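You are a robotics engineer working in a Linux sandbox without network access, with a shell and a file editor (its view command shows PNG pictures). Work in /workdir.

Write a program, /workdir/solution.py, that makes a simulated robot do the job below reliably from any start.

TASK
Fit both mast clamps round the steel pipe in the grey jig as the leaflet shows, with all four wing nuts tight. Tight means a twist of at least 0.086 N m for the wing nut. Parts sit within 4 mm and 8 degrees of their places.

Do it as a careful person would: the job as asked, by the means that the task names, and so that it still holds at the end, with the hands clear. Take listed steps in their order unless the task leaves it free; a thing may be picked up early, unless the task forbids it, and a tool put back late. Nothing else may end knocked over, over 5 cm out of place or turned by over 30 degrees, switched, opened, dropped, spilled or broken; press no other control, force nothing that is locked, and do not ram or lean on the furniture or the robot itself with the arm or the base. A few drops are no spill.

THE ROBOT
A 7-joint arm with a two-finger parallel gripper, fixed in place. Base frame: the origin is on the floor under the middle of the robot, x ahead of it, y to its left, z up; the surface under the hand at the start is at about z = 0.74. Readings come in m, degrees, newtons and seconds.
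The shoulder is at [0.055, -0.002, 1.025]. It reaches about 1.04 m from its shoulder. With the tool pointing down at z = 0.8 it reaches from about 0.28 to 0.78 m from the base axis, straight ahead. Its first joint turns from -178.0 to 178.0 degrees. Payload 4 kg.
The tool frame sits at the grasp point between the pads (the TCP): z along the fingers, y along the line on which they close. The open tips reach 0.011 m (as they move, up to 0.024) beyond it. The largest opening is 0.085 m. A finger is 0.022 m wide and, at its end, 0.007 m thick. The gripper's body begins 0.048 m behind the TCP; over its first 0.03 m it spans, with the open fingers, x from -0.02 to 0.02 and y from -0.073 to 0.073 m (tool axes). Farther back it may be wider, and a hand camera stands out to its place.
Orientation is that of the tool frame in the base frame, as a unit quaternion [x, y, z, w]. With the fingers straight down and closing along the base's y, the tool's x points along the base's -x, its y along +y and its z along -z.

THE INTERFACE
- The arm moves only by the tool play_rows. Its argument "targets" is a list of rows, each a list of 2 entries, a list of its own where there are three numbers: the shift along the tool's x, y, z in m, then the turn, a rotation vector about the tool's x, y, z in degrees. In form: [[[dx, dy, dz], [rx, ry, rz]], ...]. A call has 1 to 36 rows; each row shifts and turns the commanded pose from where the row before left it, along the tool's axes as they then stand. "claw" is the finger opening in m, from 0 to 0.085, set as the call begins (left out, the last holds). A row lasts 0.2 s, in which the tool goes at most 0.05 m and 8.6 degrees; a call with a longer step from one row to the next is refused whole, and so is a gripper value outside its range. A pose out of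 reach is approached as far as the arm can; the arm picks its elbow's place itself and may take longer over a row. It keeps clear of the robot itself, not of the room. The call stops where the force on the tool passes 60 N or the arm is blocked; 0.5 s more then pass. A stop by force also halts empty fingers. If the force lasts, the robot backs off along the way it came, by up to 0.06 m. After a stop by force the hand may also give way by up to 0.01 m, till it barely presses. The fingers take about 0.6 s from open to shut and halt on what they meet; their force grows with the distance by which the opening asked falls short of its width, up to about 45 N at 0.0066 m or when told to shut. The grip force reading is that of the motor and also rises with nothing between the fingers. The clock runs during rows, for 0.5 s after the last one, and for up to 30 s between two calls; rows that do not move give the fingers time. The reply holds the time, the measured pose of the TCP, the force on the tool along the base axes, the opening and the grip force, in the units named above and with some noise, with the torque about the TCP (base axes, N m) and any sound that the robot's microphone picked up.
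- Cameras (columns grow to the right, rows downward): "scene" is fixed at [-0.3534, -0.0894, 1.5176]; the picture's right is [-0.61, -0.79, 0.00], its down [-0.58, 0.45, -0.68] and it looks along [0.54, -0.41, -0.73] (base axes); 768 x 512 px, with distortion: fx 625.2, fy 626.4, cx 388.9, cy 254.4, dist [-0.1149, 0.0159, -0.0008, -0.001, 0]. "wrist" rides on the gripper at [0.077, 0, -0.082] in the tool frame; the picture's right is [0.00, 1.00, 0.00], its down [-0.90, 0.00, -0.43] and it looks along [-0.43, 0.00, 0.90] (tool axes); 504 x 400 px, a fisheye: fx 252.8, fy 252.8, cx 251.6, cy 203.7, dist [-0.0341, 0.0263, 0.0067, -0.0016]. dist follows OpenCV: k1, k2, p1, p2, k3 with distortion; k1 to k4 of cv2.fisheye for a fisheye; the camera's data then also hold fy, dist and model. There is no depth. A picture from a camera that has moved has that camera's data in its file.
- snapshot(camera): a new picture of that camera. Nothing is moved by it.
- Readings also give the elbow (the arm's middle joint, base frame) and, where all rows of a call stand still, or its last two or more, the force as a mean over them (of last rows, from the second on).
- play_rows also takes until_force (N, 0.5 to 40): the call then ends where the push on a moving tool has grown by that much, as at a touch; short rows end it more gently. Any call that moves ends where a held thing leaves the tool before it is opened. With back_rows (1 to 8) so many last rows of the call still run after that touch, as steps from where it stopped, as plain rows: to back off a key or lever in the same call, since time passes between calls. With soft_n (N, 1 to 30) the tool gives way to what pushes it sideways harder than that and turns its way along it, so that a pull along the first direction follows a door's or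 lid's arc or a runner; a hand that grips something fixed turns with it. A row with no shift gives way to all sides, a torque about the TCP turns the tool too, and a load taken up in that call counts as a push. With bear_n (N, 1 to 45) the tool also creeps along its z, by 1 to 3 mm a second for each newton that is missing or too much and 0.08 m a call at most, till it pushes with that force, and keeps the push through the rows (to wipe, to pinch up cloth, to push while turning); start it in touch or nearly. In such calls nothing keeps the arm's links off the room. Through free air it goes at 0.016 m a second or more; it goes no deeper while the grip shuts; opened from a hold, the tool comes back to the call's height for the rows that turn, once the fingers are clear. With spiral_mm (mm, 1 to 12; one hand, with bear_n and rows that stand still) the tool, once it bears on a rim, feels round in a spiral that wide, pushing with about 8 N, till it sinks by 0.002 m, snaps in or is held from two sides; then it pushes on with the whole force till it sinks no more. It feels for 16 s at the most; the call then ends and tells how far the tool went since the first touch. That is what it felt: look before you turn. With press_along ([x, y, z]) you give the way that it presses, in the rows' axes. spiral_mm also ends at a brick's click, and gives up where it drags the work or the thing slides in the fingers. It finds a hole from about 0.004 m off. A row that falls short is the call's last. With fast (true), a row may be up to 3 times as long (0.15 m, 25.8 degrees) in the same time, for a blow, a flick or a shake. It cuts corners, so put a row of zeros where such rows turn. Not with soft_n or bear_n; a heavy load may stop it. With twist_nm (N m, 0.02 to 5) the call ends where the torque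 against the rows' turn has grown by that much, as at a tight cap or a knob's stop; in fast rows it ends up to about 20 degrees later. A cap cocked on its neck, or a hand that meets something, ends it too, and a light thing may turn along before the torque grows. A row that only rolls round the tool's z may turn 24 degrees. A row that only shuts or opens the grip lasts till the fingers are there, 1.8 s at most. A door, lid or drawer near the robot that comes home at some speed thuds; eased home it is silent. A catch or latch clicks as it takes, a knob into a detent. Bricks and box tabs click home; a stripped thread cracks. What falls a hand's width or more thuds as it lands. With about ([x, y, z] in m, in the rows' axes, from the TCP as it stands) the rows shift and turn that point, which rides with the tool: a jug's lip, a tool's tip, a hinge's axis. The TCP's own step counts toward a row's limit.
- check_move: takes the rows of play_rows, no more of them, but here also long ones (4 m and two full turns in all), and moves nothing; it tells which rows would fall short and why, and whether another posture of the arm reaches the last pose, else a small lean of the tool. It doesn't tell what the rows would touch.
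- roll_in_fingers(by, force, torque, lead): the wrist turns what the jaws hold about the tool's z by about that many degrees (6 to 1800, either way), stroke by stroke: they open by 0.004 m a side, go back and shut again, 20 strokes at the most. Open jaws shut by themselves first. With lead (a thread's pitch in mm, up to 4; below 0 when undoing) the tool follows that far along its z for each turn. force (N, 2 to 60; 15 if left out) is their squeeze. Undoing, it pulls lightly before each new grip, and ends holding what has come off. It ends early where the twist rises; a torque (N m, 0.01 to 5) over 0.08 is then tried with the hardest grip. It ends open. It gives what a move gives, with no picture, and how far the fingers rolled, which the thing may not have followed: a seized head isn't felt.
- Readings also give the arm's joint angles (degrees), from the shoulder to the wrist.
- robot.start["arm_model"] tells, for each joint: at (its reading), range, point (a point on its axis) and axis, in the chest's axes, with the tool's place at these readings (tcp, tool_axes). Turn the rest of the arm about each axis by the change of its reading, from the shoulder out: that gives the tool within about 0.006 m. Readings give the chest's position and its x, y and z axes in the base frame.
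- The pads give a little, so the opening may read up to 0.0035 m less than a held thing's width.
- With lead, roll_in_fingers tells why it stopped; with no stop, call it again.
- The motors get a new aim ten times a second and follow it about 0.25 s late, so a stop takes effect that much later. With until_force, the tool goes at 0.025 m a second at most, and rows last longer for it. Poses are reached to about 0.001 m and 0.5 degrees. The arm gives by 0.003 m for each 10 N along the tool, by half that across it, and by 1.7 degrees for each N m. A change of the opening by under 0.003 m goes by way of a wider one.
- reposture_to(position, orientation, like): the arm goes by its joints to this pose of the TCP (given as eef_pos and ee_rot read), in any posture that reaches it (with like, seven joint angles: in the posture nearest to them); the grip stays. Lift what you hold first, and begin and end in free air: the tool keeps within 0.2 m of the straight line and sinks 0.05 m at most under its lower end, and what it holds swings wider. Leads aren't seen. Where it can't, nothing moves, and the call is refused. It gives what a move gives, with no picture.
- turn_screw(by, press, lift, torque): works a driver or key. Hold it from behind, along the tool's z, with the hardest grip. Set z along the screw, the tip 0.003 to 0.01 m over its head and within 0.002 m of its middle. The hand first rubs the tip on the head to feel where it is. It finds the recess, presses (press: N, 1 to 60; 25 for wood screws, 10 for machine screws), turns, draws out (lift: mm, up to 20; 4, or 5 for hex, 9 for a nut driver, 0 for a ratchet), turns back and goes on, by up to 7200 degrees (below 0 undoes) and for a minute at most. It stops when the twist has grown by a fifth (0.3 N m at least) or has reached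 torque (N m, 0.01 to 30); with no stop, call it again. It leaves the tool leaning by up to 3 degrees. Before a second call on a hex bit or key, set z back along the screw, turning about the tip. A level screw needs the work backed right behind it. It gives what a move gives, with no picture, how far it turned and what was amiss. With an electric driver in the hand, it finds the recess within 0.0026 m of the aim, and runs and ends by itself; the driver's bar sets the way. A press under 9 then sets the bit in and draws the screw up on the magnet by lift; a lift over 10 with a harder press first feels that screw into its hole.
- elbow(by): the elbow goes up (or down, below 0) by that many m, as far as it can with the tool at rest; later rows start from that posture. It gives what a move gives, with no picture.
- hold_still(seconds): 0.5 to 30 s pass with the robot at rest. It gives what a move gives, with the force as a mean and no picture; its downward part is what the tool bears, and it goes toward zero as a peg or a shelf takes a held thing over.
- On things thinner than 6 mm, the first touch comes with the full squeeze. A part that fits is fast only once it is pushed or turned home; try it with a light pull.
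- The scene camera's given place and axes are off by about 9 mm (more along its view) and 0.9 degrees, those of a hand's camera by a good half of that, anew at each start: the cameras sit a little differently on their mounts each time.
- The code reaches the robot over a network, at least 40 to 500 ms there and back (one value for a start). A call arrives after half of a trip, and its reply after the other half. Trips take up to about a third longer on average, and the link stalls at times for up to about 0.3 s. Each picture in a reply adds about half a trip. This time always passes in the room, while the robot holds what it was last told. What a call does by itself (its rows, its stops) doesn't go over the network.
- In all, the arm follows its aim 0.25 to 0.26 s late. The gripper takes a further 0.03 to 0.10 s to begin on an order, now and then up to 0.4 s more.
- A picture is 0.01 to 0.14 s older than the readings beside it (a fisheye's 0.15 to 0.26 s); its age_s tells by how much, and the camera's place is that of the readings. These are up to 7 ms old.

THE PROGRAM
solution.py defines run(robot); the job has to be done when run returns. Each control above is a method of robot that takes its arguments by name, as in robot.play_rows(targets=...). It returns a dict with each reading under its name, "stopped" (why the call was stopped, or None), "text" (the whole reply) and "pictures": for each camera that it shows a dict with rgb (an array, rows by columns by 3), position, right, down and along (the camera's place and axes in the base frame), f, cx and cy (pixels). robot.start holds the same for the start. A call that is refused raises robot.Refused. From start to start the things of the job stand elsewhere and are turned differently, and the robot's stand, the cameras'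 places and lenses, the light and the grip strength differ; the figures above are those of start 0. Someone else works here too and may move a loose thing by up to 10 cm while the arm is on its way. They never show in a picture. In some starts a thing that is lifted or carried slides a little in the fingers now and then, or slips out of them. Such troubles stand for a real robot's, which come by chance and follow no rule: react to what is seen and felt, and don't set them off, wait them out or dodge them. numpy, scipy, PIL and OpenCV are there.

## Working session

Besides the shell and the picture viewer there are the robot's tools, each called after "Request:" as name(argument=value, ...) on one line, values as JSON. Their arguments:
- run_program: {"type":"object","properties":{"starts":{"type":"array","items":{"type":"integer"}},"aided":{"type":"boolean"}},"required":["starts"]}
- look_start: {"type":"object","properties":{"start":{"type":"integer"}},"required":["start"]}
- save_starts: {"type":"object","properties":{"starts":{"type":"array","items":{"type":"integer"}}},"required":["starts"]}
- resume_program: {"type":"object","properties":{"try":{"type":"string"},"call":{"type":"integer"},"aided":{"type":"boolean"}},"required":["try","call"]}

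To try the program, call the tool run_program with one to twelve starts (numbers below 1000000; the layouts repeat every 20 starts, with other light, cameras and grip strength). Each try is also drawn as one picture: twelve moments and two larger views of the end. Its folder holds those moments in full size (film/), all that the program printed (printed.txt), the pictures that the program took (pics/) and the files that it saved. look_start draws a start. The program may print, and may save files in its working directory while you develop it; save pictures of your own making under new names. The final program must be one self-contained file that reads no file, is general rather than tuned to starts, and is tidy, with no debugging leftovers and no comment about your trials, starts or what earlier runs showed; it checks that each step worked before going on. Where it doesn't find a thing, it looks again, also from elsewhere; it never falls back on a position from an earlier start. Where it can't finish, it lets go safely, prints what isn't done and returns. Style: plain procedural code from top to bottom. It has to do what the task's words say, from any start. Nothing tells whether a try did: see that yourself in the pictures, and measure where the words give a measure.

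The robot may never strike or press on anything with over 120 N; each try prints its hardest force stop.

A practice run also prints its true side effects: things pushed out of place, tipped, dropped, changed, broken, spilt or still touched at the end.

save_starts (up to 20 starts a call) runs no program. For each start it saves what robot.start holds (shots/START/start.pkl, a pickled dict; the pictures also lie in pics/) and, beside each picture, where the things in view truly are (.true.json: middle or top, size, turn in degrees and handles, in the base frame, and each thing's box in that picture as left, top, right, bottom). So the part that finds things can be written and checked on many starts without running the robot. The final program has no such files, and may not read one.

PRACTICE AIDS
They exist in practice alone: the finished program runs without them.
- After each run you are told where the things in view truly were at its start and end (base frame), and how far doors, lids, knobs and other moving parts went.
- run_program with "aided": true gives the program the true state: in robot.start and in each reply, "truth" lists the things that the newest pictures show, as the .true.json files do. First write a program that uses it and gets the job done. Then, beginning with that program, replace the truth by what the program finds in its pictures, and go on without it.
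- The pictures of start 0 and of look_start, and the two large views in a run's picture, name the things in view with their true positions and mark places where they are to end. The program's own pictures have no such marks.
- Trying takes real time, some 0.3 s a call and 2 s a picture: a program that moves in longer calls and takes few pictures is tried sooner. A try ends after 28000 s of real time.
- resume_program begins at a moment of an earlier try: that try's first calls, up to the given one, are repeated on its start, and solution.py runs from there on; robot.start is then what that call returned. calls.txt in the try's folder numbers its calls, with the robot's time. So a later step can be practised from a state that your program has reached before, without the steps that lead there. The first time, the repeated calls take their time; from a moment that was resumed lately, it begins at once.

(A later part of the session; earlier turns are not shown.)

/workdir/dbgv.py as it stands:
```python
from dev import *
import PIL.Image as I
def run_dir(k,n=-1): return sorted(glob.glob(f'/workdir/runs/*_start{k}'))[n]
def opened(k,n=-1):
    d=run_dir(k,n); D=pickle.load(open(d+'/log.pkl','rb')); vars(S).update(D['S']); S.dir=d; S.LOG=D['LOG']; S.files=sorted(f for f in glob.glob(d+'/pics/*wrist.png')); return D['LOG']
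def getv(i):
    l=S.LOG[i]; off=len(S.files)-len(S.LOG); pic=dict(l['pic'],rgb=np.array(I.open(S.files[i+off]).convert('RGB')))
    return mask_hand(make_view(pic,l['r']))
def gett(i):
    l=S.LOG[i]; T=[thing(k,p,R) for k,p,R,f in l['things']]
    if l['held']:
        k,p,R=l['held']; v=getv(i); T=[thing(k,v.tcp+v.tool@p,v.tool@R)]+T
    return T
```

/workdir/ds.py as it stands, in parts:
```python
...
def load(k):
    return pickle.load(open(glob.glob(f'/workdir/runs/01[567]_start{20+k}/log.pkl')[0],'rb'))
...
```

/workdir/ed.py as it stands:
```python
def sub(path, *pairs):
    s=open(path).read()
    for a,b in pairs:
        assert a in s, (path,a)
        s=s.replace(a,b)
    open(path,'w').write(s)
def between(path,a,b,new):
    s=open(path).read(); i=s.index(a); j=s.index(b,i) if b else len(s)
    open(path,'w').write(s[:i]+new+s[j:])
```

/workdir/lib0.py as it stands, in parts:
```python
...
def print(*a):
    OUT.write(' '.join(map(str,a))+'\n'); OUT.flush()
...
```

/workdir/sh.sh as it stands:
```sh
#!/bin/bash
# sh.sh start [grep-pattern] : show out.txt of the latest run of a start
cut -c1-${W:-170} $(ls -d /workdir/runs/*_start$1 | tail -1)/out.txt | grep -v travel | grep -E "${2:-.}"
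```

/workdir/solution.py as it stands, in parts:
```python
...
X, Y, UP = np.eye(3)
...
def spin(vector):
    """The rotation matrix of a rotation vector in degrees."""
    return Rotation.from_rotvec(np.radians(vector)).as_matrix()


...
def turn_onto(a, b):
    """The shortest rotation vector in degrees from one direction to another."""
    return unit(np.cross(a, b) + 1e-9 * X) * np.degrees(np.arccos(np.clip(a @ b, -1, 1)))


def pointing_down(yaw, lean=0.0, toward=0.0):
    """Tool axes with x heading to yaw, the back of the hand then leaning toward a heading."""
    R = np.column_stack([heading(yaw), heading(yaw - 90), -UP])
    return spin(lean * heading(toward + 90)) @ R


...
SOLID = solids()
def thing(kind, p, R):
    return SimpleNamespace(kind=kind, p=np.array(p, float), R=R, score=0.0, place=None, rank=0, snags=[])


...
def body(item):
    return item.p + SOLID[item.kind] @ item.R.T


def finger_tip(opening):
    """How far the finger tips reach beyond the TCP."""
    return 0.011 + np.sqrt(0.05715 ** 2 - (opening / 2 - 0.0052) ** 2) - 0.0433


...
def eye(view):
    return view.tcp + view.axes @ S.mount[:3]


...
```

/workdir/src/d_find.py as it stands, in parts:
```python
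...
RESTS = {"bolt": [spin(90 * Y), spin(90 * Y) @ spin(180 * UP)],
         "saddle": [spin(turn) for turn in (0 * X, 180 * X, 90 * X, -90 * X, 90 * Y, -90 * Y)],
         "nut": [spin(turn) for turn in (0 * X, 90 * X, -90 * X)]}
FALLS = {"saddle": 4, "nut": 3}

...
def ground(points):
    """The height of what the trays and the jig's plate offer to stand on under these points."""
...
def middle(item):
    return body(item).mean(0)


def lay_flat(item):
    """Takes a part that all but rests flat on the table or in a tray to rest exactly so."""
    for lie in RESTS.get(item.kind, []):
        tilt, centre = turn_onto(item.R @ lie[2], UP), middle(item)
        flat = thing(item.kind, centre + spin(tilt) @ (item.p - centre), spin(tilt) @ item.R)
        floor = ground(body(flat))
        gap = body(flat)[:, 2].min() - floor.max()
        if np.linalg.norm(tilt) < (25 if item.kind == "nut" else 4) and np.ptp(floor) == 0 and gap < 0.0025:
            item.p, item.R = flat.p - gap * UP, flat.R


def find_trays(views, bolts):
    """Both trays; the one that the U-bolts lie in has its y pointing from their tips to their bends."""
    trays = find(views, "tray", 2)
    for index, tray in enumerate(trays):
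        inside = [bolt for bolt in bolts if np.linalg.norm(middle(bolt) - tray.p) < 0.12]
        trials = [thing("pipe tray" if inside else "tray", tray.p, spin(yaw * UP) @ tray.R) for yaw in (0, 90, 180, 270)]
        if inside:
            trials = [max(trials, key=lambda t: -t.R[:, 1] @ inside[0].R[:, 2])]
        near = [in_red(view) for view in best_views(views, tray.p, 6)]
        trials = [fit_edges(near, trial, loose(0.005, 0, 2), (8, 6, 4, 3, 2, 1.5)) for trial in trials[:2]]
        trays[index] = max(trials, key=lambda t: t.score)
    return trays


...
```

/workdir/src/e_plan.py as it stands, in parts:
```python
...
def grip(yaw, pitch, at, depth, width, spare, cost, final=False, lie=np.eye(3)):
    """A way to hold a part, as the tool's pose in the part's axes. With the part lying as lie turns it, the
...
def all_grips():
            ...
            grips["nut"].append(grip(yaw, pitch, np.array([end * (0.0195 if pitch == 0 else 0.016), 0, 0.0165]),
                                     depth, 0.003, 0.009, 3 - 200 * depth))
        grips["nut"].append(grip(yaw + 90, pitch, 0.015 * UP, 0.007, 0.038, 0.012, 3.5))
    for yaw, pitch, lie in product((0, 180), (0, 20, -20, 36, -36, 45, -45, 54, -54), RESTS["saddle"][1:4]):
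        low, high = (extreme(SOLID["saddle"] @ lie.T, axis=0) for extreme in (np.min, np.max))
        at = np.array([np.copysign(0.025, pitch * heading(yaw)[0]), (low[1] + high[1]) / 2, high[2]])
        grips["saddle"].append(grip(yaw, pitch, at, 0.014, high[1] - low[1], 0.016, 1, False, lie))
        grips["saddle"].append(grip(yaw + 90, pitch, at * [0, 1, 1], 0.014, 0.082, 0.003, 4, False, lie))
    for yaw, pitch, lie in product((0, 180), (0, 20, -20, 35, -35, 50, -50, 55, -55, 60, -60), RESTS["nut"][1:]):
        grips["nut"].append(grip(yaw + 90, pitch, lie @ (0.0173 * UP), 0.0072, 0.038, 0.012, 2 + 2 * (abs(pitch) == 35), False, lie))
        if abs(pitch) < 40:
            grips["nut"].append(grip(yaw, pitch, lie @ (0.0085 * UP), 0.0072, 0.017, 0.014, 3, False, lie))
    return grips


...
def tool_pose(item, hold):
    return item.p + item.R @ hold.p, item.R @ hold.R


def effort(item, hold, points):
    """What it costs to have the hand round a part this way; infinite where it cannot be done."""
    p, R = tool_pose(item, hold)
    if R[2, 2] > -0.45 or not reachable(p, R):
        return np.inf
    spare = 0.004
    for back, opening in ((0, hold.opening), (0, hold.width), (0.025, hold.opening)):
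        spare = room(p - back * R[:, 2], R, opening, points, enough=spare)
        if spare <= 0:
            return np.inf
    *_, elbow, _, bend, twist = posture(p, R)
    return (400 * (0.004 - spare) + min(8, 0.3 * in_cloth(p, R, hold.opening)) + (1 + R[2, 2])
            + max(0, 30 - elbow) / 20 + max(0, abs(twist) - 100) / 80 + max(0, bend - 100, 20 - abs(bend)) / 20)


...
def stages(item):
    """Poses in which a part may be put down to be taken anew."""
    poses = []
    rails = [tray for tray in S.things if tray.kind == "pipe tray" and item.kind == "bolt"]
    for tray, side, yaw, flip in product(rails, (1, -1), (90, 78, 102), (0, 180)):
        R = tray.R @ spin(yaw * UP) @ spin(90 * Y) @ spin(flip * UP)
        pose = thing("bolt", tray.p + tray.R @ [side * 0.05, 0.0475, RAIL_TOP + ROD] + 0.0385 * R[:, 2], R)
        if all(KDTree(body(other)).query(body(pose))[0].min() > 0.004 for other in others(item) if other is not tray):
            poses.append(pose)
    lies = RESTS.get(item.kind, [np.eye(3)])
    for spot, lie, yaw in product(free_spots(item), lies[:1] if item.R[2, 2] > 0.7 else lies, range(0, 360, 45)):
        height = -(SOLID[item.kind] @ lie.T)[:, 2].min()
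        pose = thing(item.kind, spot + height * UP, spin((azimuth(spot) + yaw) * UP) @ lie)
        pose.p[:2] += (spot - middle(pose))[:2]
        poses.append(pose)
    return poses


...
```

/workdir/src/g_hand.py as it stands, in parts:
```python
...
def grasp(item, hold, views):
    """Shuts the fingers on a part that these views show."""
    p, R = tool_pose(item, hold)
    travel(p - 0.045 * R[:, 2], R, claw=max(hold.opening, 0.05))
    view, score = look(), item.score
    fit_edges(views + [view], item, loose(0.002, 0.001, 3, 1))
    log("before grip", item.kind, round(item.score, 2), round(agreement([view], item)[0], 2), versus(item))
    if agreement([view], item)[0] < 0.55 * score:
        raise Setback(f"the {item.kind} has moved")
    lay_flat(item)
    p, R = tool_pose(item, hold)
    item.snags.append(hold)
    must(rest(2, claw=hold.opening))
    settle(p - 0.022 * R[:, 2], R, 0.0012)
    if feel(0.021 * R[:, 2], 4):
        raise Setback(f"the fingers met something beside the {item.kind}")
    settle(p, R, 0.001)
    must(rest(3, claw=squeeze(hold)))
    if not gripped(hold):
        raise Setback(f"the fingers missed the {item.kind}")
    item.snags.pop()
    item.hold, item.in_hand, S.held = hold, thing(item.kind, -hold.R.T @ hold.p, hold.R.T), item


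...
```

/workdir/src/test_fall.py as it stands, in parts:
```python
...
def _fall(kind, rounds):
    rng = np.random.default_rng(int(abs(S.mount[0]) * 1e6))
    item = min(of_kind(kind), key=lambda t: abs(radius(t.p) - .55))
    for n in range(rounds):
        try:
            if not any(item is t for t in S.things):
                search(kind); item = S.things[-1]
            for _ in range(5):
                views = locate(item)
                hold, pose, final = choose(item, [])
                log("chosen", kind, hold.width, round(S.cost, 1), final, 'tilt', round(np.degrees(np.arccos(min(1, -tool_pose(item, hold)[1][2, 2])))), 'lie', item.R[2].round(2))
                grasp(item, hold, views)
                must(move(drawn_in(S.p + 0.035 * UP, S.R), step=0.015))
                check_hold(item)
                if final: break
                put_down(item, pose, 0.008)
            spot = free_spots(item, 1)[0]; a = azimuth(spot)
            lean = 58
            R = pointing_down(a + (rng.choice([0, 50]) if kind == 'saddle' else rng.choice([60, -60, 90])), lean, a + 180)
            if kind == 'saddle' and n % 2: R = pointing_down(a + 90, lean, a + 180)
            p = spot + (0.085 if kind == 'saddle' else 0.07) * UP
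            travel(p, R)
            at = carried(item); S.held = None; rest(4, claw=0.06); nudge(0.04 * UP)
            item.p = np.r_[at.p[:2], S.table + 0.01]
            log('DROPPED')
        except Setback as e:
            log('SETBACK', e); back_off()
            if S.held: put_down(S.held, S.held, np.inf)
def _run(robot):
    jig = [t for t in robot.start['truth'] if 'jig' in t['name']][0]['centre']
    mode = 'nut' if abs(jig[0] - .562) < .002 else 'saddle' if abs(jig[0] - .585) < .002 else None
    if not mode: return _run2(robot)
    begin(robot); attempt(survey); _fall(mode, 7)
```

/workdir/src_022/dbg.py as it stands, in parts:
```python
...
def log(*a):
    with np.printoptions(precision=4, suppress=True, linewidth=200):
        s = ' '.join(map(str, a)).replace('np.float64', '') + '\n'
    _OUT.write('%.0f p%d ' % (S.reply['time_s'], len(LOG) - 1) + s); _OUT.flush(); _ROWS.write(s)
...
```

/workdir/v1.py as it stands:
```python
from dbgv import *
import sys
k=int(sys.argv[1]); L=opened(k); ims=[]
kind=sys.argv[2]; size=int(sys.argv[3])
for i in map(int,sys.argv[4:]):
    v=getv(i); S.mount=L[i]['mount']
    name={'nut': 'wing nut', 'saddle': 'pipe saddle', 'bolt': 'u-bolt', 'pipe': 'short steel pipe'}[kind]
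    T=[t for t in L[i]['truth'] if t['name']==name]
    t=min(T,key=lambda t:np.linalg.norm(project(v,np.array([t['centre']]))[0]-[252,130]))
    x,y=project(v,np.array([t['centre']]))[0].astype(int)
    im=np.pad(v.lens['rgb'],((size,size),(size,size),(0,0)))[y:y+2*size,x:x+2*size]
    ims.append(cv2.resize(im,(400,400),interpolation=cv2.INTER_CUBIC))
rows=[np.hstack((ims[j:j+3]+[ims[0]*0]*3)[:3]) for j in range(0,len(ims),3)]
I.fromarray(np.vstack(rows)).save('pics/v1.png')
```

```bash
cd /workdir; for s in 68 88; do echo == $s; W=130 ./sh.sh $s | grep -v survey | cut -d' ' -f2- | head -42; done
```

```text
== 68
p10 calibrated 7 [ 0.0029 -0.0376 -0.0996  0.0062 -0.0035 -0.0031] [0.562  0.0252 0.7401] 0.7980005809515319
p12 located nut [ 0.7044 -0.116   0.7393] [-0.01  0.    1.  ] 0.7 [0.81 0.81] vs [ 0.4  0.2 -1.2] tilt 0
p12 chosen nut 0.0155 0.0 True tilt 0 lie [-0. -0.  1.]
p13 before grip nut 0.81 0.81 vs [ 0.3  0.4 -0.4] tilt 0
p14 hold nut 0.0154 0.76 0.78 [ 1.1 -0.2  0.8] [-0.   8.8  0. ] vs [ 0.3  0.3 -0.4] tilt 0
p14 perch [ 0.003  0.003  0.002 -0.008  0.003  0.002  0.003  0.002  0.001  0.003  0.002  0.001]
p14 DROPPED
p14 perch [0.015 0.016 0.015 0.008 0.016 0.015 0.016 0.015 0.014 0.016 0.015 0.014]
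p16 located nut [ 0.7609 -0.0772  0.7471] [ 0.09  0.99 -0.07] 0.37 [0.53 0.58] vs [ 0.7 -3.6 -0.6] tilt 123
p18 located nut [ 0.7584 -0.0752  0.7456] [0.12 0.99 0.05] 0.43 [0.57 0.52] vs [ 0.2 -1.7 -0.9] tilt 123
p18 chosen nut 0.017 14.3 False tilt 20 lie [ 0.  1. -0.]
p19 before grip nut 0.48 0.43 vs [ 0.7 -2.7  0.5] tilt 123
p19 SETBACK the fingers missed the nut
p21 located nut [ 0.756  -0.0795  0.7484] [0.   1.   0.08] 0.58 [0.63 0.77] vs [0.4 0.  2.1] tilt 90
p21 chosen nut 0.017 14.8 False tilt 20 lie [ 0.  1. -0.]
p22 before grip nut 0.63 0.55 vs [ 0.  -0.1 -0.8] tilt 90
p23 hold nut 0.0182 0.41 0.73 [-0.5 -0.1 -0.5] [ -0.  -12.9   0. ] vs [ 0.9 -0.4 -1.2] tilt 90
p23 lowered True -1.3 [0.2, -1.2, -0.8]
p25 located nut [0.4702 0.3754 0.748 ] [ 0.31  0.95 -0.02] 0.63 [0.79 0.8 ] vs [-0.6 -0.2  0.9] tilt 90
p25 chosen nut 0.038 7.3 False tilt 50 lie [-0.  1. -0.]
p25 perch [0.017 0.016 0.015 0.017 0.016 0.015 0.016 0.015 0.014 0.016 0.015 0.014]
p26 before grip nut 0.72 0.7 vs [-0.7 -0.3  0.3] tilt 90
p26 SETBACK the fingers missed the nut
p26 perch [0.017 0.016 0.015 0.017 0.016 0.015 0.016 0.015 0.014 0.016 0.015 0.014]
p28 located nut [0.4779 0.376  0.7473] [-0.25  0.97 -0.02] 0.7 [0.78 0.81] vs [-0.8  0.2  0.2] tilt 90
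p28 chosen nut 0.038 7.4 False tilt 55 lie [ 0.  1. -0.]
p28 perch [0.006 0.016 0.015 0.017 0.016 0.015 0.016 0.015 0.014 0.016 0.015 0.014]
p29 before grip nut 0.71 0.68 vs [-0.6  0.3  0.1] tilt 90
p29 SETBACK the fingers missed the nut
p29 perch [0.013 0.016 0.015 0.017 0.016 0.015 0.016 0.015 0.014 0.016 0.015 0.014]
p31 located nut [0.4822 0.378  0.7471] [-0.27  0.96  0.02] 0.64 [0.78 0.74] vs [ 0.1 -0.   0.3] tilt 90
p31 chosen nut 0.038 7.6 False tilt 60 lie [-0.  1. -0.]
p31 perch [-0.009  0.016  0.015  0.009  0.016  0.015  0.005  0.015  0.014  0.016  0.015  0.014]
p32 before grip nut 0.67 0.61 vs [ 0.  -0.1  0.5] tilt 90
p32 SETBACK the fingers missed the nut
p32 perch [0.001 0.016 0.015 0.017 0.016 0.015 0.01  0.015 0.014 0.016 0.015 0.014]
p34 located nut [0.4828 0.3827 0.747 ] [-0.24  0.97  0.02] 0.64 [0.82 0.7 ] vs [0.2 0.4 0.3] tilt 90
p34 chosen nut 0.038 10.3 False tilt 50 lie [-0.  1. -0.]
p34 perch [0.017 0.016 0.015 0.017 0.016 0.015 0.016 0.015 0.014 0.016 0.015 0.014]
p35 before grip nut 0.69 0.66 vs [0.1 0.4 0.4] tilt 90
p35 SETBACK the fingers missed the nut
p35 perch [0.017 0.016 0.015 0.017 0.016 0.015 0.016 0.015 0.014 0.016 0.015 0.014]
== 88
p10 calibrated 7 [-0.0045 -0.0359 -0.105  -0.003   0.0144  0.0048] [0.5621 0.0247 0.7403] 0.7871012239797501
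p12 located nut [ 0.7039 -0.116   0.7407] [0.01 0.   1.  ] 0.66 [0.79 0.75] vs [ 0.  -0.   0.2] tilt 0
p12 chosen nut 0.0155 0.0 True tilt 0 lie [ 0. -0.  1.]
p13 before grip nut 0.76 0.77 vs [-0.1 -0.   0.1] tilt 0
p14 hold nut 0.0157 0.7 0.74 [ 1.   0.1 -0.5] [-0.   8.9 -0. ] vs [ 0.3 -0.5 -0.2] tilt 0
p14 perch [ 0.004  0.003  0.002 -0.004  0.003  0.002  0.003  0.002  0.001  0.003  0.002  0.001]
p14 DROPPED
p14 perch [0.017 0.016 0.015 0.017 0.016 0.015 0.016 0.015 0.014 0.016 0.015 0.014]
p16 located nut [ 0.7744 -0.1212  0.7495] [ 0.15 -0.99 -0.05] 0.39 [0.65 0.69] vs [-0.3  0.4  2. ] tilt 90
p18 located nut [ 0.7753 -0.1206  0.7478] [ 0.12 -0.99  0.04] 0.49 [0.65 0.65] vs [0.2 0.7 1.2] tilt 90
p18 SETBACK no way to grip the nut
p20 located nut [ 0.7748 -0.1212  0.7483] [ 0.   -1.    0.04] 0.49 [0.6 0.7] vs [-0.   0.4  1.7] tilt 90
p20 SETBACK no way to grip the nut
p22 located nut [ 0.7746 -0.1213  0.7471] [ 0.04 -1.    0.04] 0.5 [0.61 0.7 ] vs [-0.1  0.4  0.4] tilt 90
p22 SETBACK no way to grip the nut
p24 located nut [ 0.7751 -0.1207  0.7476] [ 0.   -1.    0.04] 0.48 [0.61 0.66] vs [0.1 0.7 1. ] tilt 90
p24 SETBACK no way to grip the nut
p26 located nut [ 0.7751 -0.1206  0.7477] [ 0.05 -1.    0.03] 0.49 [0.64 0.66] vs [0.  0.7 1.1] tilt 90
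p26 SETBACK no way to grip the nut
p28 located nut [ 0.7745 -0.1214  0.7476] [-0.01 -1.    0.04] 0.47 [0.58 0.67] vs [-0.2  0.3  0.9] tilt 90
p28 SETBACK no way to grip the nut
```

```bash
cd /workdir && grep -B3 'fingers missed' runs/024_start68/rows.txt | grep -E 'rows 3|until' | cut -c1-150; for s in 69 89; do echo == $s; W=110 ./sh.sh $s 'located|chosen|SETB|DROP|hold' | cut -d' ' -f2- | awk '/located/{print $1,$2,$(NF-1),$NF; next} /hold/{print $1,$2,$4,$5,$6,$(NF-1),$NF; next} {print}' | tr '\n' ';' | cut -c1-3800; done
```

```text
    166.7 rows 8 {'until_force': 4} [0.7531, -0.0856, 0.7686] e [ 0.5 -0.4 -0.1] [ 0.1 -0.1  0.2] F [-0.1, 0.0, 0.0] [0.0, 0.02, -0.01] op 0.031 q [-1
    169.0 rows 3 {'claw': 0.007000000000000001} [0.7549, -0.0845, 0.7718] e [1.9 0.7 4. ] [0.1 0.4 0.2] F [0.8, 0.8, 3.3] [0.01, -0.04, -0.01] op 0.01
    280.7 rows 8 {'until_force': 4} [0.4512, 0.3555, 0.765] e [ 0.3 -0.2  0.3] [-0.2  0.1 -0. ] F [0.2, -0.3, 1.1] [-0.02, -0.02, 0.03] op 0.0504 q [ 
    283.2 rows 3 {'claw': 0.027999999999999997} [0.4516, 0.3558, 0.7641] e [ 0.1 -0.5  0. ] [-0.2  0.  -0. ] F [-1.1, -0.1, 1.6] [0.01, 0.04, 0.02] op
    341.2 rows 3 {'claw': 0.027999999999999997} [0.458, 0.3572, 0.7625] e [ 0.5  0.2 -0.1] [ 0.   0.5 -0. ] F [0.6, -0.2, -0.4] [0.0, -0.01, 0.0] op 0
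    396.9 rows 8 {'until_force': 4} [0.4665, 0.354, 0.7626] e [ 0.3 -0.2  0.2] [ 0.4 -0.2 -0.1] F [-0.2, 0.0, -0.8] [0.02, 0.02, 0.02] op 0.0507 q [ 2
    399.4 rows 3 {'claw': 0.027999999999999997} [0.4672, 0.3544, 0.7624] e [ 0.5 -0.5  0.5] [ 0.4 -0.2 -0.1] F [0.1, -1.3, 0.3] [-0.01, -0.04, -0.01] 
    459.1 rows 3 {'claw': 0.027999999999999997} [0.4702, 0.3599, 0.7641] e [ 1.8 -0.7 -0.2] [0.  0.1 0. ] F [0.1, -0.1, 0.1] [-0.01, -0.01, 0.02] op 0
    510.1 rows 8 {'until_force': 4} [0.4779, 0.3638, 0.7647] e [ 0.3  0.4 -0. ] [0.1 0.  0.1] F [0.2, -0.3, 1.3] [0.0, 0.01, -0.01] op 0.05 q [ 28  53
    517.3 rows 3 {'claw': 0.027999999999999997} [0.4784, 0.3637, 0.7643] e [ 0.4 -0.3  0.2] [-0. -0.  0.] F [-0.1, 0.4, 0.9] [0.01, -0.01, 0.0] op 0.0
== 69
p12 located tilt 0;p12 chosen saddle 0.028 -0.0 True tilt 0 lie [0. 0. 1.];p14 hold 0.0279 0.8 0.82 tilt 0;p14 DROPPED;p16 located -0.6] tilt;p18 located 0.3] tilt;p18 chosen saddle 0.024000000000000007 12.9 False tilt 38 lie [-0.02  0.99 -0.1 ];p20 hold 0.0243 0.6 0.69 tilt 90;p22 located ] tilt;p22 chosen saddle 0.028 5.8 False tilt 54 lie [ 1. -0. -0.];p24 hold 0.0279 0.88 0.87 tilt 90;p26 located -0.5] tilt;p26 chosen saddle 0.028 0.0 True tilt 0 lie [ 0. -0.  1.];p28 hold 0.028 0.74 0.85 tilt 0;p28 DROPPED;p30 located -0.5] tilt;p30 chosen saddle 0.024000000000000007 11.6 False tilt 36 lie [-0. -1.  0.];p32 hold 0.0242 0.7 0.68 tilt 90;p34 located -1.1] tilt;p34 chosen saddle 0.028 5.8 False tilt 54 lie [-1. -0. -0.];p36 hold 0.0281 0.88 0.88 tilt 90;p38 located -0.6] tilt;p38 chosen saddle 0.028 0.0 True tilt 0 lie [-0. -0.  1.];p40 hold 0.0279 0.74 0.84 tilt 0;p40 DROPPED;p42 located 1.9] tilt;p44 located 0.4] tilt;p44 chosen saddle 0.028000000000000004 12.1 False tilt 36 lie [-0. -0. -1.];p46 hold 0.0281 0.7 0.88 tilt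 180;p48 located 0.9] tilt;p48 chosen saddle 0.028 5.8 False tilt 54 lie [-1.  0. -0.];p50 hold 0.028 0.86 0.9 tilt 90;p52 located tilt 0;p52 chosen saddle 0.028 0.0 True tilt 0 lie [-0.  0.  1.];p54 hold 0.028 0.74 0.85 tilt 0;p54 DROPPED;p56 located tilt 180;p58 located tilt 18;p58 chosen saddle 0.028000000000000004 12.1 False tilt 36 lie [ 0.  0. -1.];p60 hold 0.0278 0.67 0.86 tilt 180;p62 located -0.2] tilt;p62 chosen saddle 0.028 5.8 False tilt 54 lie [ 1. -0. -0.];p64 hold 0.0281 0.21 0.3 tilt 82;p66 located -0.4] tilt;p68 located -0.3] tilt;p68 chosen saddle 0.028 -0.0 True tilt 0 lie [ 0. -0.  1.];p70 hold 0.0284 0.78 0.86 tilt 0;p70 DROPPED;p72 located ] tilt;p74 located -0.1] tilt;p74 chosen saddle 0.028000000000000004 12.0 False tilt 36 lie [-0. -0. -1.];p76 hold 0.028 0.54 0.78 tilt 180;p78 located tilt 90;p78 chosen saddle 0.028 6.3 False tilt 49 lie [-0.99  0.01 -0.12];p80 hold 0.0282 0.59 0.89 tilt 90;p82 located -0.6] tilt;p82 chosen saddle 0.028 0.0 True tilt 0 lie [ 0. -0.  1.];p84 hold 0.0281 0.79 0.84 tilt 0;p84 DROPPED;p86 located 0.2] til;p88 located 1.3] til;p88 chosen saddle 0.028000000000000004 12.1 False tilt 36 lie [ 0. -0. -1.];p90 hold 0.0279 0.72 0.85 tilt 180;p92 located 0.9] til;p92 chosen saddle 0.028 5.8 False tilt 54 lie [ 1.  0. -0.];p94 hold 0.0279 0.86 0.85 tilt 90;p96 located -0.9] til;p96 chosen saddle 0.028 0.0 True tilt 0 lie [0. 0. 1.];p98 hold 0.028 0.79 0.82 tilt 0;p98 DROPPED;
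== 89
p12 located tilt 0;p12 chosen saddle 0.028 0.0 True tilt 0 lie [0. 0. 1.];p14 hold 0.0283 0.72 0.87 tilt 0;p14 DROPPED;p16 located -0.7] tilt;p18 located -1.3] tilt;p18 chosen saddle 0.024000000000000007 11.7 False tilt 45 lie [ 0.14 -0.97 -0.17];p20 hold 0.0239 0.33 0.53 tilt 101;p22 located -1.8] tilt;p22 chosen saddle 0.028 5.8 False tilt 54 lie [-1. -0. -0.];p24 hold 0.0279 0.9 0.92 tilt 90;p26 located -0.5] tilt;p26 chosen saddle 0.028 0.0 True tilt 0 lie [ 0. -0.  1.];p28 hold 0.028 0.81 0.85 tilt 0;p28 DROPPED;p30 located -0.5] tilt;p32 located 1.3] tilt;p32 chosen saddle 0.028000000000000004 12.1 False tilt 36 lie [ 0. -0. -1.];p34 hold 0.028 0.8 0.82 tilt 180;p36 located tilt 90;p36 chosen saddle 0.028 5.8 False tilt 54 lie [ 1.  0. -0.];p38 hold 0.0279 0.88 0.88 tilt 90;p40 located 0.1] tilt;p40 chosen saddle 0.028 0.0 True tilt 0 lie [0. 0. 1.];p42 hold 0.028 0.63 0.87 tilt 0;p42 DROPPED;p44 located -0.1] tilt;p46 located 0.2] tilt;p46 chosen saddle 0.028 0.0 True tilt 0 lie [-0. -0.  1.];p48 hold 0.028 0.86 0.88 tilt 0;p48 DROPPED;p50 located 0.4] tilt;p50 chosen saddle 0.028 0.0 True tilt 0 lie [0. 0. 1.];p52 hold 0.0279 0.81 0.82 tilt 0;p52 DROPPED;p54 located -0.2] tilt;p56 located -0.4] tilt;p56 chosen saddle 0.028 0.0 True tilt 0 lie [0. 0. 1.];p58 hold 0.0282 0.71 0.86 tilt 0;p58 DROPPED;p60 located -12.5] tilt;p62 located ] tilt;p62 chosen saddle 0.028000000000000004 12.1 False tilt 34 lie [ 0.06 -0.16 -0.99];p64 hold 0.0284 0.71 0.73 tilt 165;p66 located tilt 90;p66 chosen saddle 0.028 5.8 False tilt 54 lie [ 1.  0. -0.];p68 hold 0.0278 0.91 0.93 tilt 90;p70 located -0.1] tilt;p70 chosen saddle 0.028 -0.0 True tilt 0 lie [0. 0. 1.];p72 hold 0.0281 0.65 0.85 tilt 0;p72 DROPPED;
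```

```bash
cd /workdir && python v1.py 68 nut 45 18 19 25 26 28 29
```

```text
(no output)
```

View /workdir/pics/v1.png

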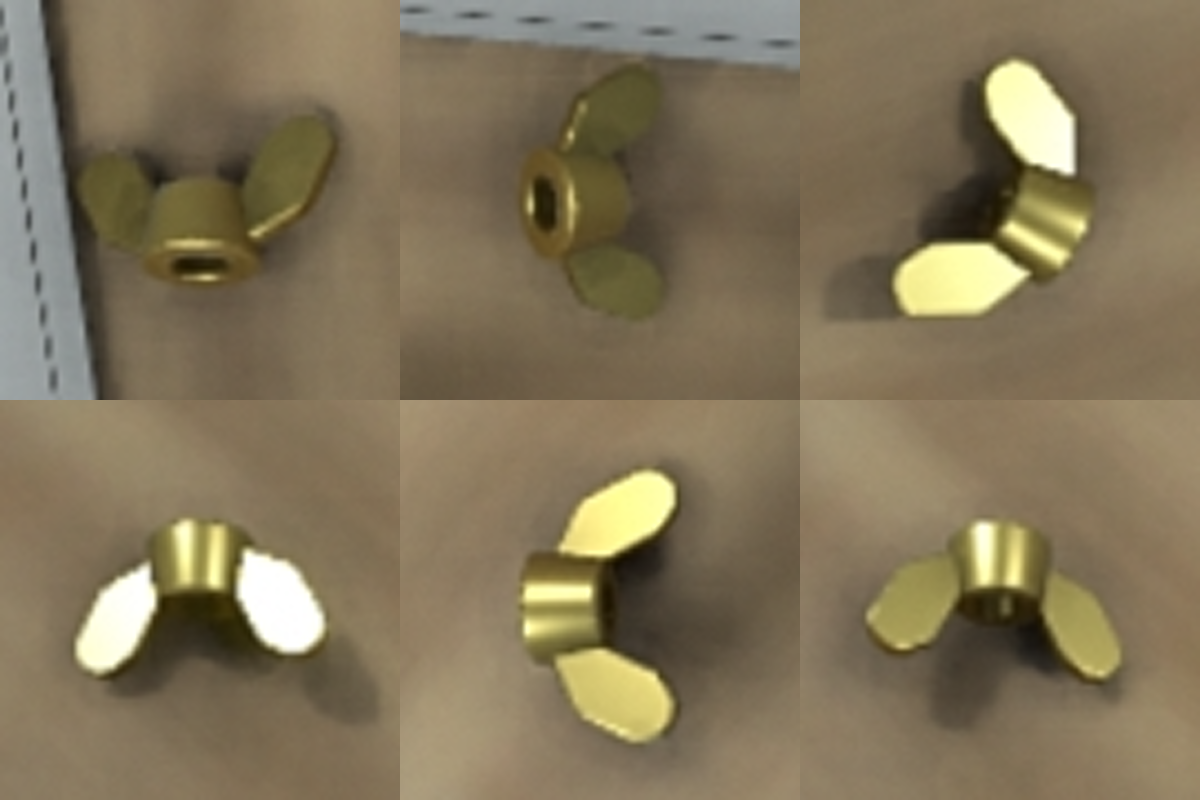

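```bash
cd /workdir && grep -B1 'fingers missed' runs/024_start68/rows.txt | grep -E 'rows 3' | sed 's/.*F \[/F [/' | cut -c1-70;  python - <<'E'
import pickle
L=pickle.load(open('/workdir/runs/024_start68/log.pkl','rb'))['LOG']
for i in (18,19,20,25,26,27,29,30,32,33):
    t=[t for t in L[i]['truth'] if t['name']=='wing nut']
    print(i,[{k:v for k,v in x.items() if k not in('name','box')} for x in t if x['tilt']>20])
E
W=150 ./sh.sh 50 'chosen|hold|SETB|lowered|legs' | head -14; W=150 ./sh.sh 46 'chosen|hold|SETB|lowered|legs' | head -14
```

```text
F [0.8, 0.8, 3.3] [0.01, -0.04, -0.01] op 0.01 q [-19  58 -20  72  21 
F [-1.1, -0.1, 1.6] [0.01, 0.04, 0.02] op 0.0291 q [ 38  54  -1 135   
F [0.6, -0.2, -0.4] [0.0, -0.01, 0.0] op 0.0278 q [ 40  59  -2 136   0
F [0.1, -1.3, 0.3] [-0.01, -0.04, -0.01] op 0.0285 q [ 25  62  -3 133 
F [0.1, -0.1, 0.1] [-0.01, -0.01, 0.02] op 0.0279 q [ 28  53  -1 128  
F [-0.1, 0.4, 0.9] [0.01, -0.01, 0.0] op 0.0283 q [ 28  53  -1 127  30
18 [{'centre': [0.759, -0.083, 0.747], 'size': [0.038, 0.016, 0.019], 'yaw': -174.0, 'tilt': 123, 'foot_top_z': [0.735, 0.759]}]
19 [{'centre': [0.759, -0.083, 0.747], 'size': [0.038, 0.016, 0.019], 'yaw': -174.0, 'tilt': 123, 'foot_top_z': [0.735, 0.759]}]
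20 [{'centre': [0.756, -0.089, 0.747], 'size': [0.038, 0.016, 0.019], 'yaw': -175.0, 'tilt': 90, 'foot_top_z': [0.734, 0.761]}]
25 [{'centre': [0.464, 0.369, 0.747], 'size': [0.038, 0.016, 0.019], 'yaw': 134.0, 'tilt': 90, 'foot_top_z': [0.734, 0.761]}]
26 [{'centre': [0.464, 0.369, 0.747], 'size': [0.038, 0.016, 0.019], 'yaw': 134.0, 'tilt': 90, 'foot_top_z': [0.734, 0.761]}]
27 [{'centre': [0.472, 0.369, 0.747], 'size': [0.038, 0.016, 0.019], 'yaw': 136.0, 'tilt': 90, 'foot_top_z': [0.734, 0.761]}]
29 [{'centre': [0.472, 0.369, 0.747], 'size': [0.038, 0.016, 0.019], 'yaw': 136.0, 'tilt': 90, 'foot_top_z': [0.734, 0.761]}]
30 [{'centre': [0.477, 0.37, 0.747], 'size': [0.038, 0.016, 0.019], 'yaw': 148.0, 'tilt': 90, 'foot_top_z': [0.734, 0.761]}]
32 [{'centre': [0.477, 0.37, 0.747], 'size': [0.038, 0.016, 0.019], 'yaw': 148.0, 'tilt': 90, 'foot_top_z': [0.734, 0.761]}]
33 [{'centre': [0.478, 0.374, 0.747], 'size': [0.038, 0.016, 0.019], 'yaw': 151.0, 'tilt': 90, 'foot_top_z': [0.734, 0.761]}]
88 p12 chosen bolt 0.065 13.7 False [ 7. 47.  0. 89.  1. 45. -4.]
110 p14 hold bolt 0.0647 0.85 0.87 [-0.1  0.  -0.7] [ 0.   0.7 -0. ] vs [0.4 0.2 1.2] tilt 90
123 p14 lowered True 0.7 [0.5, 0.8, 0.3]
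133 p16 chosen bolt 0.065 8.7 True [  72.   75.    0.   59.   50.   87. -141.]
157 p18 hold bolt 0.0646 0.29 0.85 [ 2.3  0.3 -2.7] [  0.  -20.4  -0. ] vs [ 1.1 -1.1 11.4] tilt 69
167 p19 hold bolt 0.0646 0.62 0.88 [ 0.9  0.2 -0.3] [-0.  -4.9 -0. ] vs [-3.1 -0.3  2.3] tilt 5
172 p20 hold bolt 0.0646 0.89 0.89 [-0.1  0.1  0.2] [ 0. -0. -0.] vs [-0.9 -0.3  2.7] tilt 1
172 p20 SETBACK the bolt has turned too far in the hand
186 p20 lowered True -0.2 [-0.8, 0.9, 1.9]
197 p22 chosen bolt 0.065 8.7 True [  72.   75.    0.   58.   49.   88. -141.]
222 p24 hold bolt 0.0649 0.57 0.85 [ 1.2  0.2 -1.9] [-0.  -8.6 -0. ] vs [-0.6  0.9  5.8] tilt 81
231 p25 hold bolt 0.0649 0.57 0.87 [ 1.1  0.2 -0.9] [-0. -7.  0.] vs [-4.7 -0.1  1.6] tilt 7
234 p26 hold bolt 0.0649 0.84 0.84 [-0.   0.1  0.1] [ 0.  -0.2 -0. ] vs [-1.5  0.8  2.7] tilt 0
241 p26 lowered True 2.3 [-0.3, 0.4, 0.7]
56 p10 SETBACK the jig does not show clearly
148 p23 chosen bolt 0.065 13.2 False [ 23.  56.   0.  69.  -1.  56. -22.]
173 p25 hold bolt 0.0646 0.83 0.88 [ 0.  -0.  -1.3] [0.  0.7 0. ] vs [ 0.6 -0.  -0.2] tilt 90
185 p25 lowered True 0.2 [-0.3, -0.2, -0.1]
195 p27 chosen bolt 0.065 8.2 True [  69.   71.    0.   65.   47.   82. -141.]
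219 p29 hold bolt 0.0649 0.76 0.84 [-1.1 -0.1 -1.4] [-0.   0.9  0. ] vs [ 0.6 -0.3 -0.1] tilt 90
234 p30 hold bolt 0.0649 0.72 0.84 [-0.9 -0.  -1.5] [ 0.  -0.7  0. ] vs [-0.9 -0.4 -0.2] tilt 1
247 p31 hold bolt 0.0649 0.72 0.85 [-0.9 -0.1 -1.5] [-0.  -0.9 -0. ] vs [-0.5  0.1 -0.6] tilt 1
252 p31 lowered True 1.1 [-0.9, 0.3, 1.5]
266 p33 legs [53.2  0.1 87.8] [-0.    -0.004  1.   ] 0.72 vs [0.6 0.4 0.4] tilt 2
274 p35 chosen bolt 0.065 8.1 False [ 31.  62.   0.  56.  -2.  62. -31.]
292 p37 hold bolt 0.065 0.89 0.85 [-0.1 -0.1 -1. ] [ 0.   0.8 -0. ] vs [ 0.1 -0.2  0.6] tilt 90
305 p37 lowered True 0.4 [0.8, 0.0, 0.4]
319 p39 chosen bolt 0.065 3.8 True [ 55.  60.   0. 110. -60. -55.  10.]
```

```bash
cd /workdir && python - <<'E'
from ed import *
sub('src/d_find.py',
('"nut": [spin(turn) for turn in (0 * X, 90 * X, -90 * X)]}\nFALLS = {"saddle": 4, "nut": 3}','"nut": [spin(turn * X) for turn in (0, 90, -90, 123, -123)]}\nFALLS = {"saddle": 4, "nut": 5}'))
between('src/d_find.py','def lay_flat(','def find_trays(','''def lay_flat(item):
    """Takes a part that all but rests flat on the table or in a tray to rest exactly so."""
    if item.kind in RESTS:
        tilt = min((turn_onto(item.R @ lie[2], UP) for lie in RESTS[item.kind]), key=np.linalg.norm)
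        centre = middle(item)
        flat = thing(item.kind, centre + spin(tilt) @ (item.p - centre), spin(tilt) @ item.R)
        floor = ground(body(flat))
        gap = body(flat)[:, 2].min() - floor.max()
        if np.linalg.norm(tilt) < (25 if item.kind == "nut" else 4) and np.ptp(floor) == 0 and gap < 0.003:
            item.p, item.R = flat.p - gap * UP, flat.R


''')
between('src/e_plan.py','    for yaw, pitch, lie in product((0, 180), (0, 20, -20, 35, -35, 50','    return grips\n','''    for yaw, pitch, lie in product((0, 180), (0, 10, -10, 20, -20, 32, -32), RESTS["nut"][1:]):
        floor = (SOLID["nut"] @ lie.T)[:, 2].min() + 0.0008
        for across, along, width, cost in ((90, 0.014, 0.038, 2), (0, 0.0085, 0.018, 3)):
            at = lie @ (along * UP)
            grips["nut"].append(grip(yaw + across, pitch, at, at[2] - floor, width, 0.012, cost + abs(pitch) / 20, False, lie))
''')
sub('src/e_plan.py',('''    lies = RESTS.get(item.kind, [np.eye(3)])
''','''    lies = RESTS.get(item.kind, [np.eye(3)])
    if item.kind == "nut":  # let go leaning this little, a nut drops onto its foot
        lies = lies[:3] + [spin(30 * X), spin(-30 * X)]
'''))
sub('src/g_hand.py',('''    p, R = tool_pose(item, hold)
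    item.snags.append(hold)''','''    p, R = tool_pose(item, hold)
    gap = p[2] + finger_tip(hold.width) * R[2, 2] - 0.011 * abs(R[2, 0]) - ground(item.p[None])[0]
    if 0 < gap < 0.0015:  # a thin part that lies flat is only caught by fingers that brush what it lies on
        p = p - (gap + 0.0003) * UP
    item.snags.append(hold)'''),
('thing(item.kind, -hold.R.T @ hold.p, hold.R.T), item','thing(item.kind, (item.p - p) @ R, hold.R.T), item'))
sub('src/test_fall.py',("""            R = pointing_down(a + (rng.choice([0, 50]) if kind == 'saddle' else rng.choice([60, -60, 90])), lean, a + 180)
""","""            R = pointing_down(a + rng.choice([0, 15, -15, 25]), lean, a + 180)
"""),("(0.085 if kind == 'saddle' else 0.07)","0.05"),("abs(jig[0] - .562) < .002 else 'saddle' if abs(jig[0] - .585) < .002 else None","1 else None"),("_fall(mode, 7)","_fall(mode, 6)"))
E
sed -i "s/for kind,lies,need in .*/for kind,lies,need in (('nut',(1,2,3,4),5),):/" t25.py; ./par.sh t25.py "48" "25"; python build.py 4 5 && cat src/test_fall.py >> solution.py
```

```text
48 nut 1 0.63 w38 t0 c11>0 | w3 t29 c5>0 | w15 t0 c0 34s
48 nut 2 0.54 w38 t0 c11>0 | w3 t29 c5>0 | w15 t0 c0 35s
48 nut 3 0.52 w38 t9 c17>1 | w38 t0 c11>0 | w3 t29 c5>0 | w15 t0 c0 65s
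48 nut 4 0.52 w38 t9 c17>2 | w38 t0 c11>0 | w3 t29 c5>0 | w15 t0 c0 55s
25 nut 1 0.74 w38 t9 c17>1 | w38 t0 c11>0 | w3 t29 c5>0 | w15 t0 c0 60s
25 nut 2 0.67 w38 t0 c11>0 | w3 t29 c5>0 | w15 t0 c0 29s
25 nut 3 0.63 w38 t9 c17>1 | w38 t0 c11>0 | w3 t29 c5>0 | w15 t0 c0 66s
25 nut 4 0.75 FAIL 22s
```

Request:
run_program(starts=[68,64,63], aided=true)

```text
start 68: the program ran to its end; ended at 333 s after 136 calls; force stops 0; side effects: none; picture: runs/025_start68/film.png
truly, at the start (base frame, m): grey clamp jig middle [0.562, 0.025, 0.773], turned 81.0 degrees; short steel pipe middle [0.705, 0.271, 0.77], turned -89.0 degrees; u-bolt middle [0.603, 0.322, 0.758], turned -179.0 degrees; pipe saddle middle [0.553, -0.359, 0.754], turned -84.0 degrees; u-bolt middle [0.604, 0.218, 0.758], turned -179.0 degrees; pipe saddle middle [0.52, -0.202, 0.752], turned -28.0 degrees; wing nut middle [0.562, -0.45, 0.75], turned -77.0 degrees; wing nut middle [0.731, -0.289, 0.754], turned -178.0 degrees; wing nut middle [0.779, -0.358, 0.75], turned -74.0 degrees; wing nut middle [0.704, -0.116, 0.75], turned -63.0 degrees; red pipe tray middle [0.65, 0.271, 0.749], turned -89.0 degrees
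truly, at the end (base frame, m): grey clamp jig middle [0.562, 0.025, 0.773], turned 81.0 degrees; short steel pipe middle [0.705, 0.271, 0.77], turned -89.0 degrees; u-bolt middle [0.603, 0.322, 0.758], turned -179.0 degrees; pipe saddle middle [0.553, -0.359, 0.754], turned -84.0 degrees; u-bolt middle [0.604, 0.218, 0.758], turned -179.0 degrees; pipe saddle middle [0.52, -0.202, 0.752], turned -28.0 degrees; wing nut middle [0.562, -0.45, 0.75], turned -77.0 degrees; wing nut middle [0.731, -0.289, 0.754], turned -178.0 degrees; wing nut middle [0.779, -0.358, 0.75], turned -74.0 degrees; wing nut middle [0.745, -0.072, 0.747], turned -128.0 degrees; red saddle tray middle [0.658, -0.28, 0.746], turned -90.0 degrees; mast clamps leaflet middle [0.877, 0.009, 0.873], turned -90.0 degrees; blue shorts middle [0.782, -0.509, 0.772]; red pipe tray middle [0.65, 0.271, 0.749], turned -89.0 degrees

start 64: the program ran to its end; ended at 674 s after 300 calls; force stops 0; side effects: none; picture: runs/025_start64/film.png
truly, at the start (base frame, m): grey clamp jig middle [0.609, -0.043, 0.773], turned -73.0 degrees; short steel pipe middle [0.756, 0.237, 0.77], turned -95.0 degrees; u-bolt middle [0.661, 0.298, 0.758], turned 175.0 degrees; pipe saddle middle [0.52, -0.266, 0.752], turned 173.0 degrees; u-bolt middle [0.651, 0.194, 0.758], turned 175.0 degrees; pipe saddle middle [0.674, -0.386, 0.756], turned 175.0 degrees; wing nut middle [0.527, -0.435, 0.75], turned 39.0 degrees; wing nut middle [0.764, -0.234, 0.754], turned 29.0 degrees; wing nut middle [0.575, -0.246, 0.75], turned -176.0 degrees; wing nut middle [0.662, -0.296, 0.754], turned 32.0 degrees
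truly, at the end (base frame, m): grey clamp jig middle [0.609, -0.043, 0.773], turned -73.0 degrees; short steel pipe middle [0.756, 0.237, 0.77], turned -95.0 degrees; u-bolt middle [0.661, 0.298, 0.758], turned 175.0 degrees; pipe saddle middle [0.52, -0.266, 0.752], turned 173.0 degrees; u-bolt middle [0.651, 0.194, 0.758], turned 175.0 degrees; wing nut middle [0.527, -0.435, 0.75], turned 39.0 degrees; wing nut middle [0.764, -0.234, 0.754], turned 29.0 degrees; wing nut middle [0.542, 0.418, 0.747], turned 157.0 degrees; red pipe tray middle [0.701, 0.242, 0.749], turned -95.0 degrees; teal t-shirt middle [0.827, 0.469, 0.777]

start 63: the program ran to its end; ended at 414 s after 170 calls; force stops 0; side effects: none; picture: runs/025_start63/film.png
truly, at the start (base frame, m): grey clamp jig middle [0.54, 0.133, 0.773], turned -178.0 degrees; short steel pipe middle [0.693, 0.335, 0.77], turned -92.0 degrees; u-bolt middle [0.594, 0.389, 0.758], turned 178.0 degrees; pipe saddle middle [0.592, -0.389, 0.752], turned 91.0 degrees; u-bolt middle [0.591, 0.285, 0.758], turned 178.0 degrees; pipe saddle middle [0.673, -0.257, 0.756], turned -100.0 degrees; wing nut middle [0.622, -0.029, 0.75], turned -84.0 degrees; wing nut middle [0.81, -0.211, 0.75], turned 95.0 degrees; wing nut middle [0.5, -0.048, 0.75], turned -72.0 degrees; wing nut middle [0.727, 0.009, 0.75], turned -144.0 degrees; red saddle tray middle [0.644, -0.206, 0.746], turned -100.0 degrees
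truly, at the end (base frame, m): grey clamp jig middle [0.54, 0.133, 0.773], turned -178.0 degrees; short steel pipe middle [0.693, 0.335, 0.77], turned -92.0 degrees; u-bolt middle [0.594, 0.389, 0.758], turned 178.0 degrees; pipe saddle middle [0.592, -0.389, 0.752], turned 91.0 degrees; u-bolt middle [0.591, 0.285, 0.758], turned 178.0 degrees; pipe saddle middle [0.673, -0.256, 0.756], turned -100.0 degrees; wing nut middle [0.589, -0.155, 0.751], turned -42.0 degrees; wing nut middle [0.81, -0.211, 0.75], turned 95.0 degrees; wing nut middle [0.5, -0.048, 0.75], turned -72.0 degrees; wing nut middle [0.727, 0.009, 0.75], turned -144.0 degrees; red saddle tray middle [0.644, -0.205, 0.746], turned -100.0 degrees; mast clamps leaflet middle [0.89, 0.064, 0.873], turned -94.0 degrees; blue shorts middle [0.782, -0.459, 0.772]
```

```bash
cd /workdir; cat > brief.sh <<'E'
W=200 ./sh.sh $1 'located|chosen|SETB|DROP|hold|lowered|Error' | cut -d' ' -f2- | sed -E 's/^(p[0-9]+) located .*\] ([0-9.]+) \[.*tilt/\1 loc \2 T/; s/^p[0-9]+ hold [a-z]+ ([0-9.]+) ([0-9.]+) ([0-9.]+).*tilt/hold \1 \2 \3 T/; s/^p[0-9]+ chosen [a-z]+ ([0-9.]{1,6})[0-9]* ([-0-9.]+) (.)[a-z]+ (tilt [0-9]+)?.*/ch \1 c\2 \3 \4/; s/^p[0-9]+ lowered (.)[a-z]+ ([-0-9.]+).*/low \1 \2/; s/^p[0-9]+ DROPPED/DROP\n/' | tr '\n' ';' | sed 's/;;/\n/g'; echo
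E
chmod +x brief.sh; for s in 68 64 63; do echo == $s; ./brief.sh $s; done
```

```text
== 68
p12 loc 0.68 T 0;ch 0.0155 c-0.0 T tilt 0;hold 0.0158 0.71 0.78 T 0;DROP
p16 loc 0.64 T 0;ch 0.0155 c1.4 T tilt 0;hold 0.015 0.55 0.66 T 0;DROP
p20 loc 0.53 T 123;p22 loc 0.59 T 123;p22 SETBACK no way to grip the nut;p24 loc 0.6 T 123;p24 SETBACK no way to grip the nut;p26 loc 0.6 T 123;p26 SETBACK no way to grip the nut;p28 loc 0.6 T 123;p28 SETBACK no way to grip the nut;
== 64
p12 loc 0.68 T 0;ch 0.0155 c0.0 T tilt 0;hold 0.0157 0.56 0.62 T 0;DROP
p16 loc 0.65 T 0;ch 0.0155 c0.0 T tilt 0;hold 0.016 0.65 0.68 T 0;DROP
p20 loc 0.49 T 90;p22 loc 0.58 T 90;ch 0.018 c16.7 F tilt 0;hold 0.0182 0.47 0.61 T 94;low T -0.1;p26 loc 0.54 T 90;ch 0.038 c10.7 F tilt 0;hold 0.0368 0.61 0.63 T 90;p28 SETBACK a move was stopped: stopped in row 11: the held thing left the tool; the commanded pose is now the measured one;p30 loc 0.66 T 0;p32 loc 0.66 T 0;ch 0.0155 c0.0 T tilt 0;hold 0.0154 0.62 0.63 T 0;DROP
p36 loc 0.53 T 123;p38 loc 0.62 T 123;ch 0.038 c16.6 F tilt 10;hold 0.0377 0.62 0.69 T 122;low F -1.7;p42 loc 0.62 T 90;ch 0.038 c10.7 F tilt 0;hold 0.0371 0.64 0.65 T 90;low T -0.4;p46 loc 0.66 T 0;ch 0.0155 c-0.0 T tilt 0;hold 0.0156 0.6 0.63 T 0;DROP
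p50 loc 0.65 T 0;ch 0.0155 c0.0 T tilt 0;hold 0.0155 0.67 0.69 T 0;DROP

== 63
p12 loc 0.69 T 0;ch 0.0155 c0.0 T tilt 0;hold 0.0154 0.61 0.64 T 0;DROP
p16 loc 0.59 T 90;p18 loc 0.71 T 90;ch 0.038 c10.8 F tilt 0;hold 0.0371 0.59 0.61 T 90;p20 SETBACK a move was stopped: stopped in row 9: the held thing left the tool; the commanded pose is now the measured one;p22 loc 0.61 T 90;p24 loc 0.75 T 90;ch 0.018 c21.3 F tilt 32;p25 SETBACK the fingers missed the nut;p27 loc 0.75 T 90;ch 0.018 c20.1 F tilt 20;p28 SETBACK the nut has moved;p30 loc 0.73 T 90;ch 0.018 c20.1 F tilt 20;p31 SETBACK the nut has moved;p33 loc 0.75 T 90;ch 0.018 c21.8 F tilt 32;p34 SETBACK the fingers missed the nut;
```

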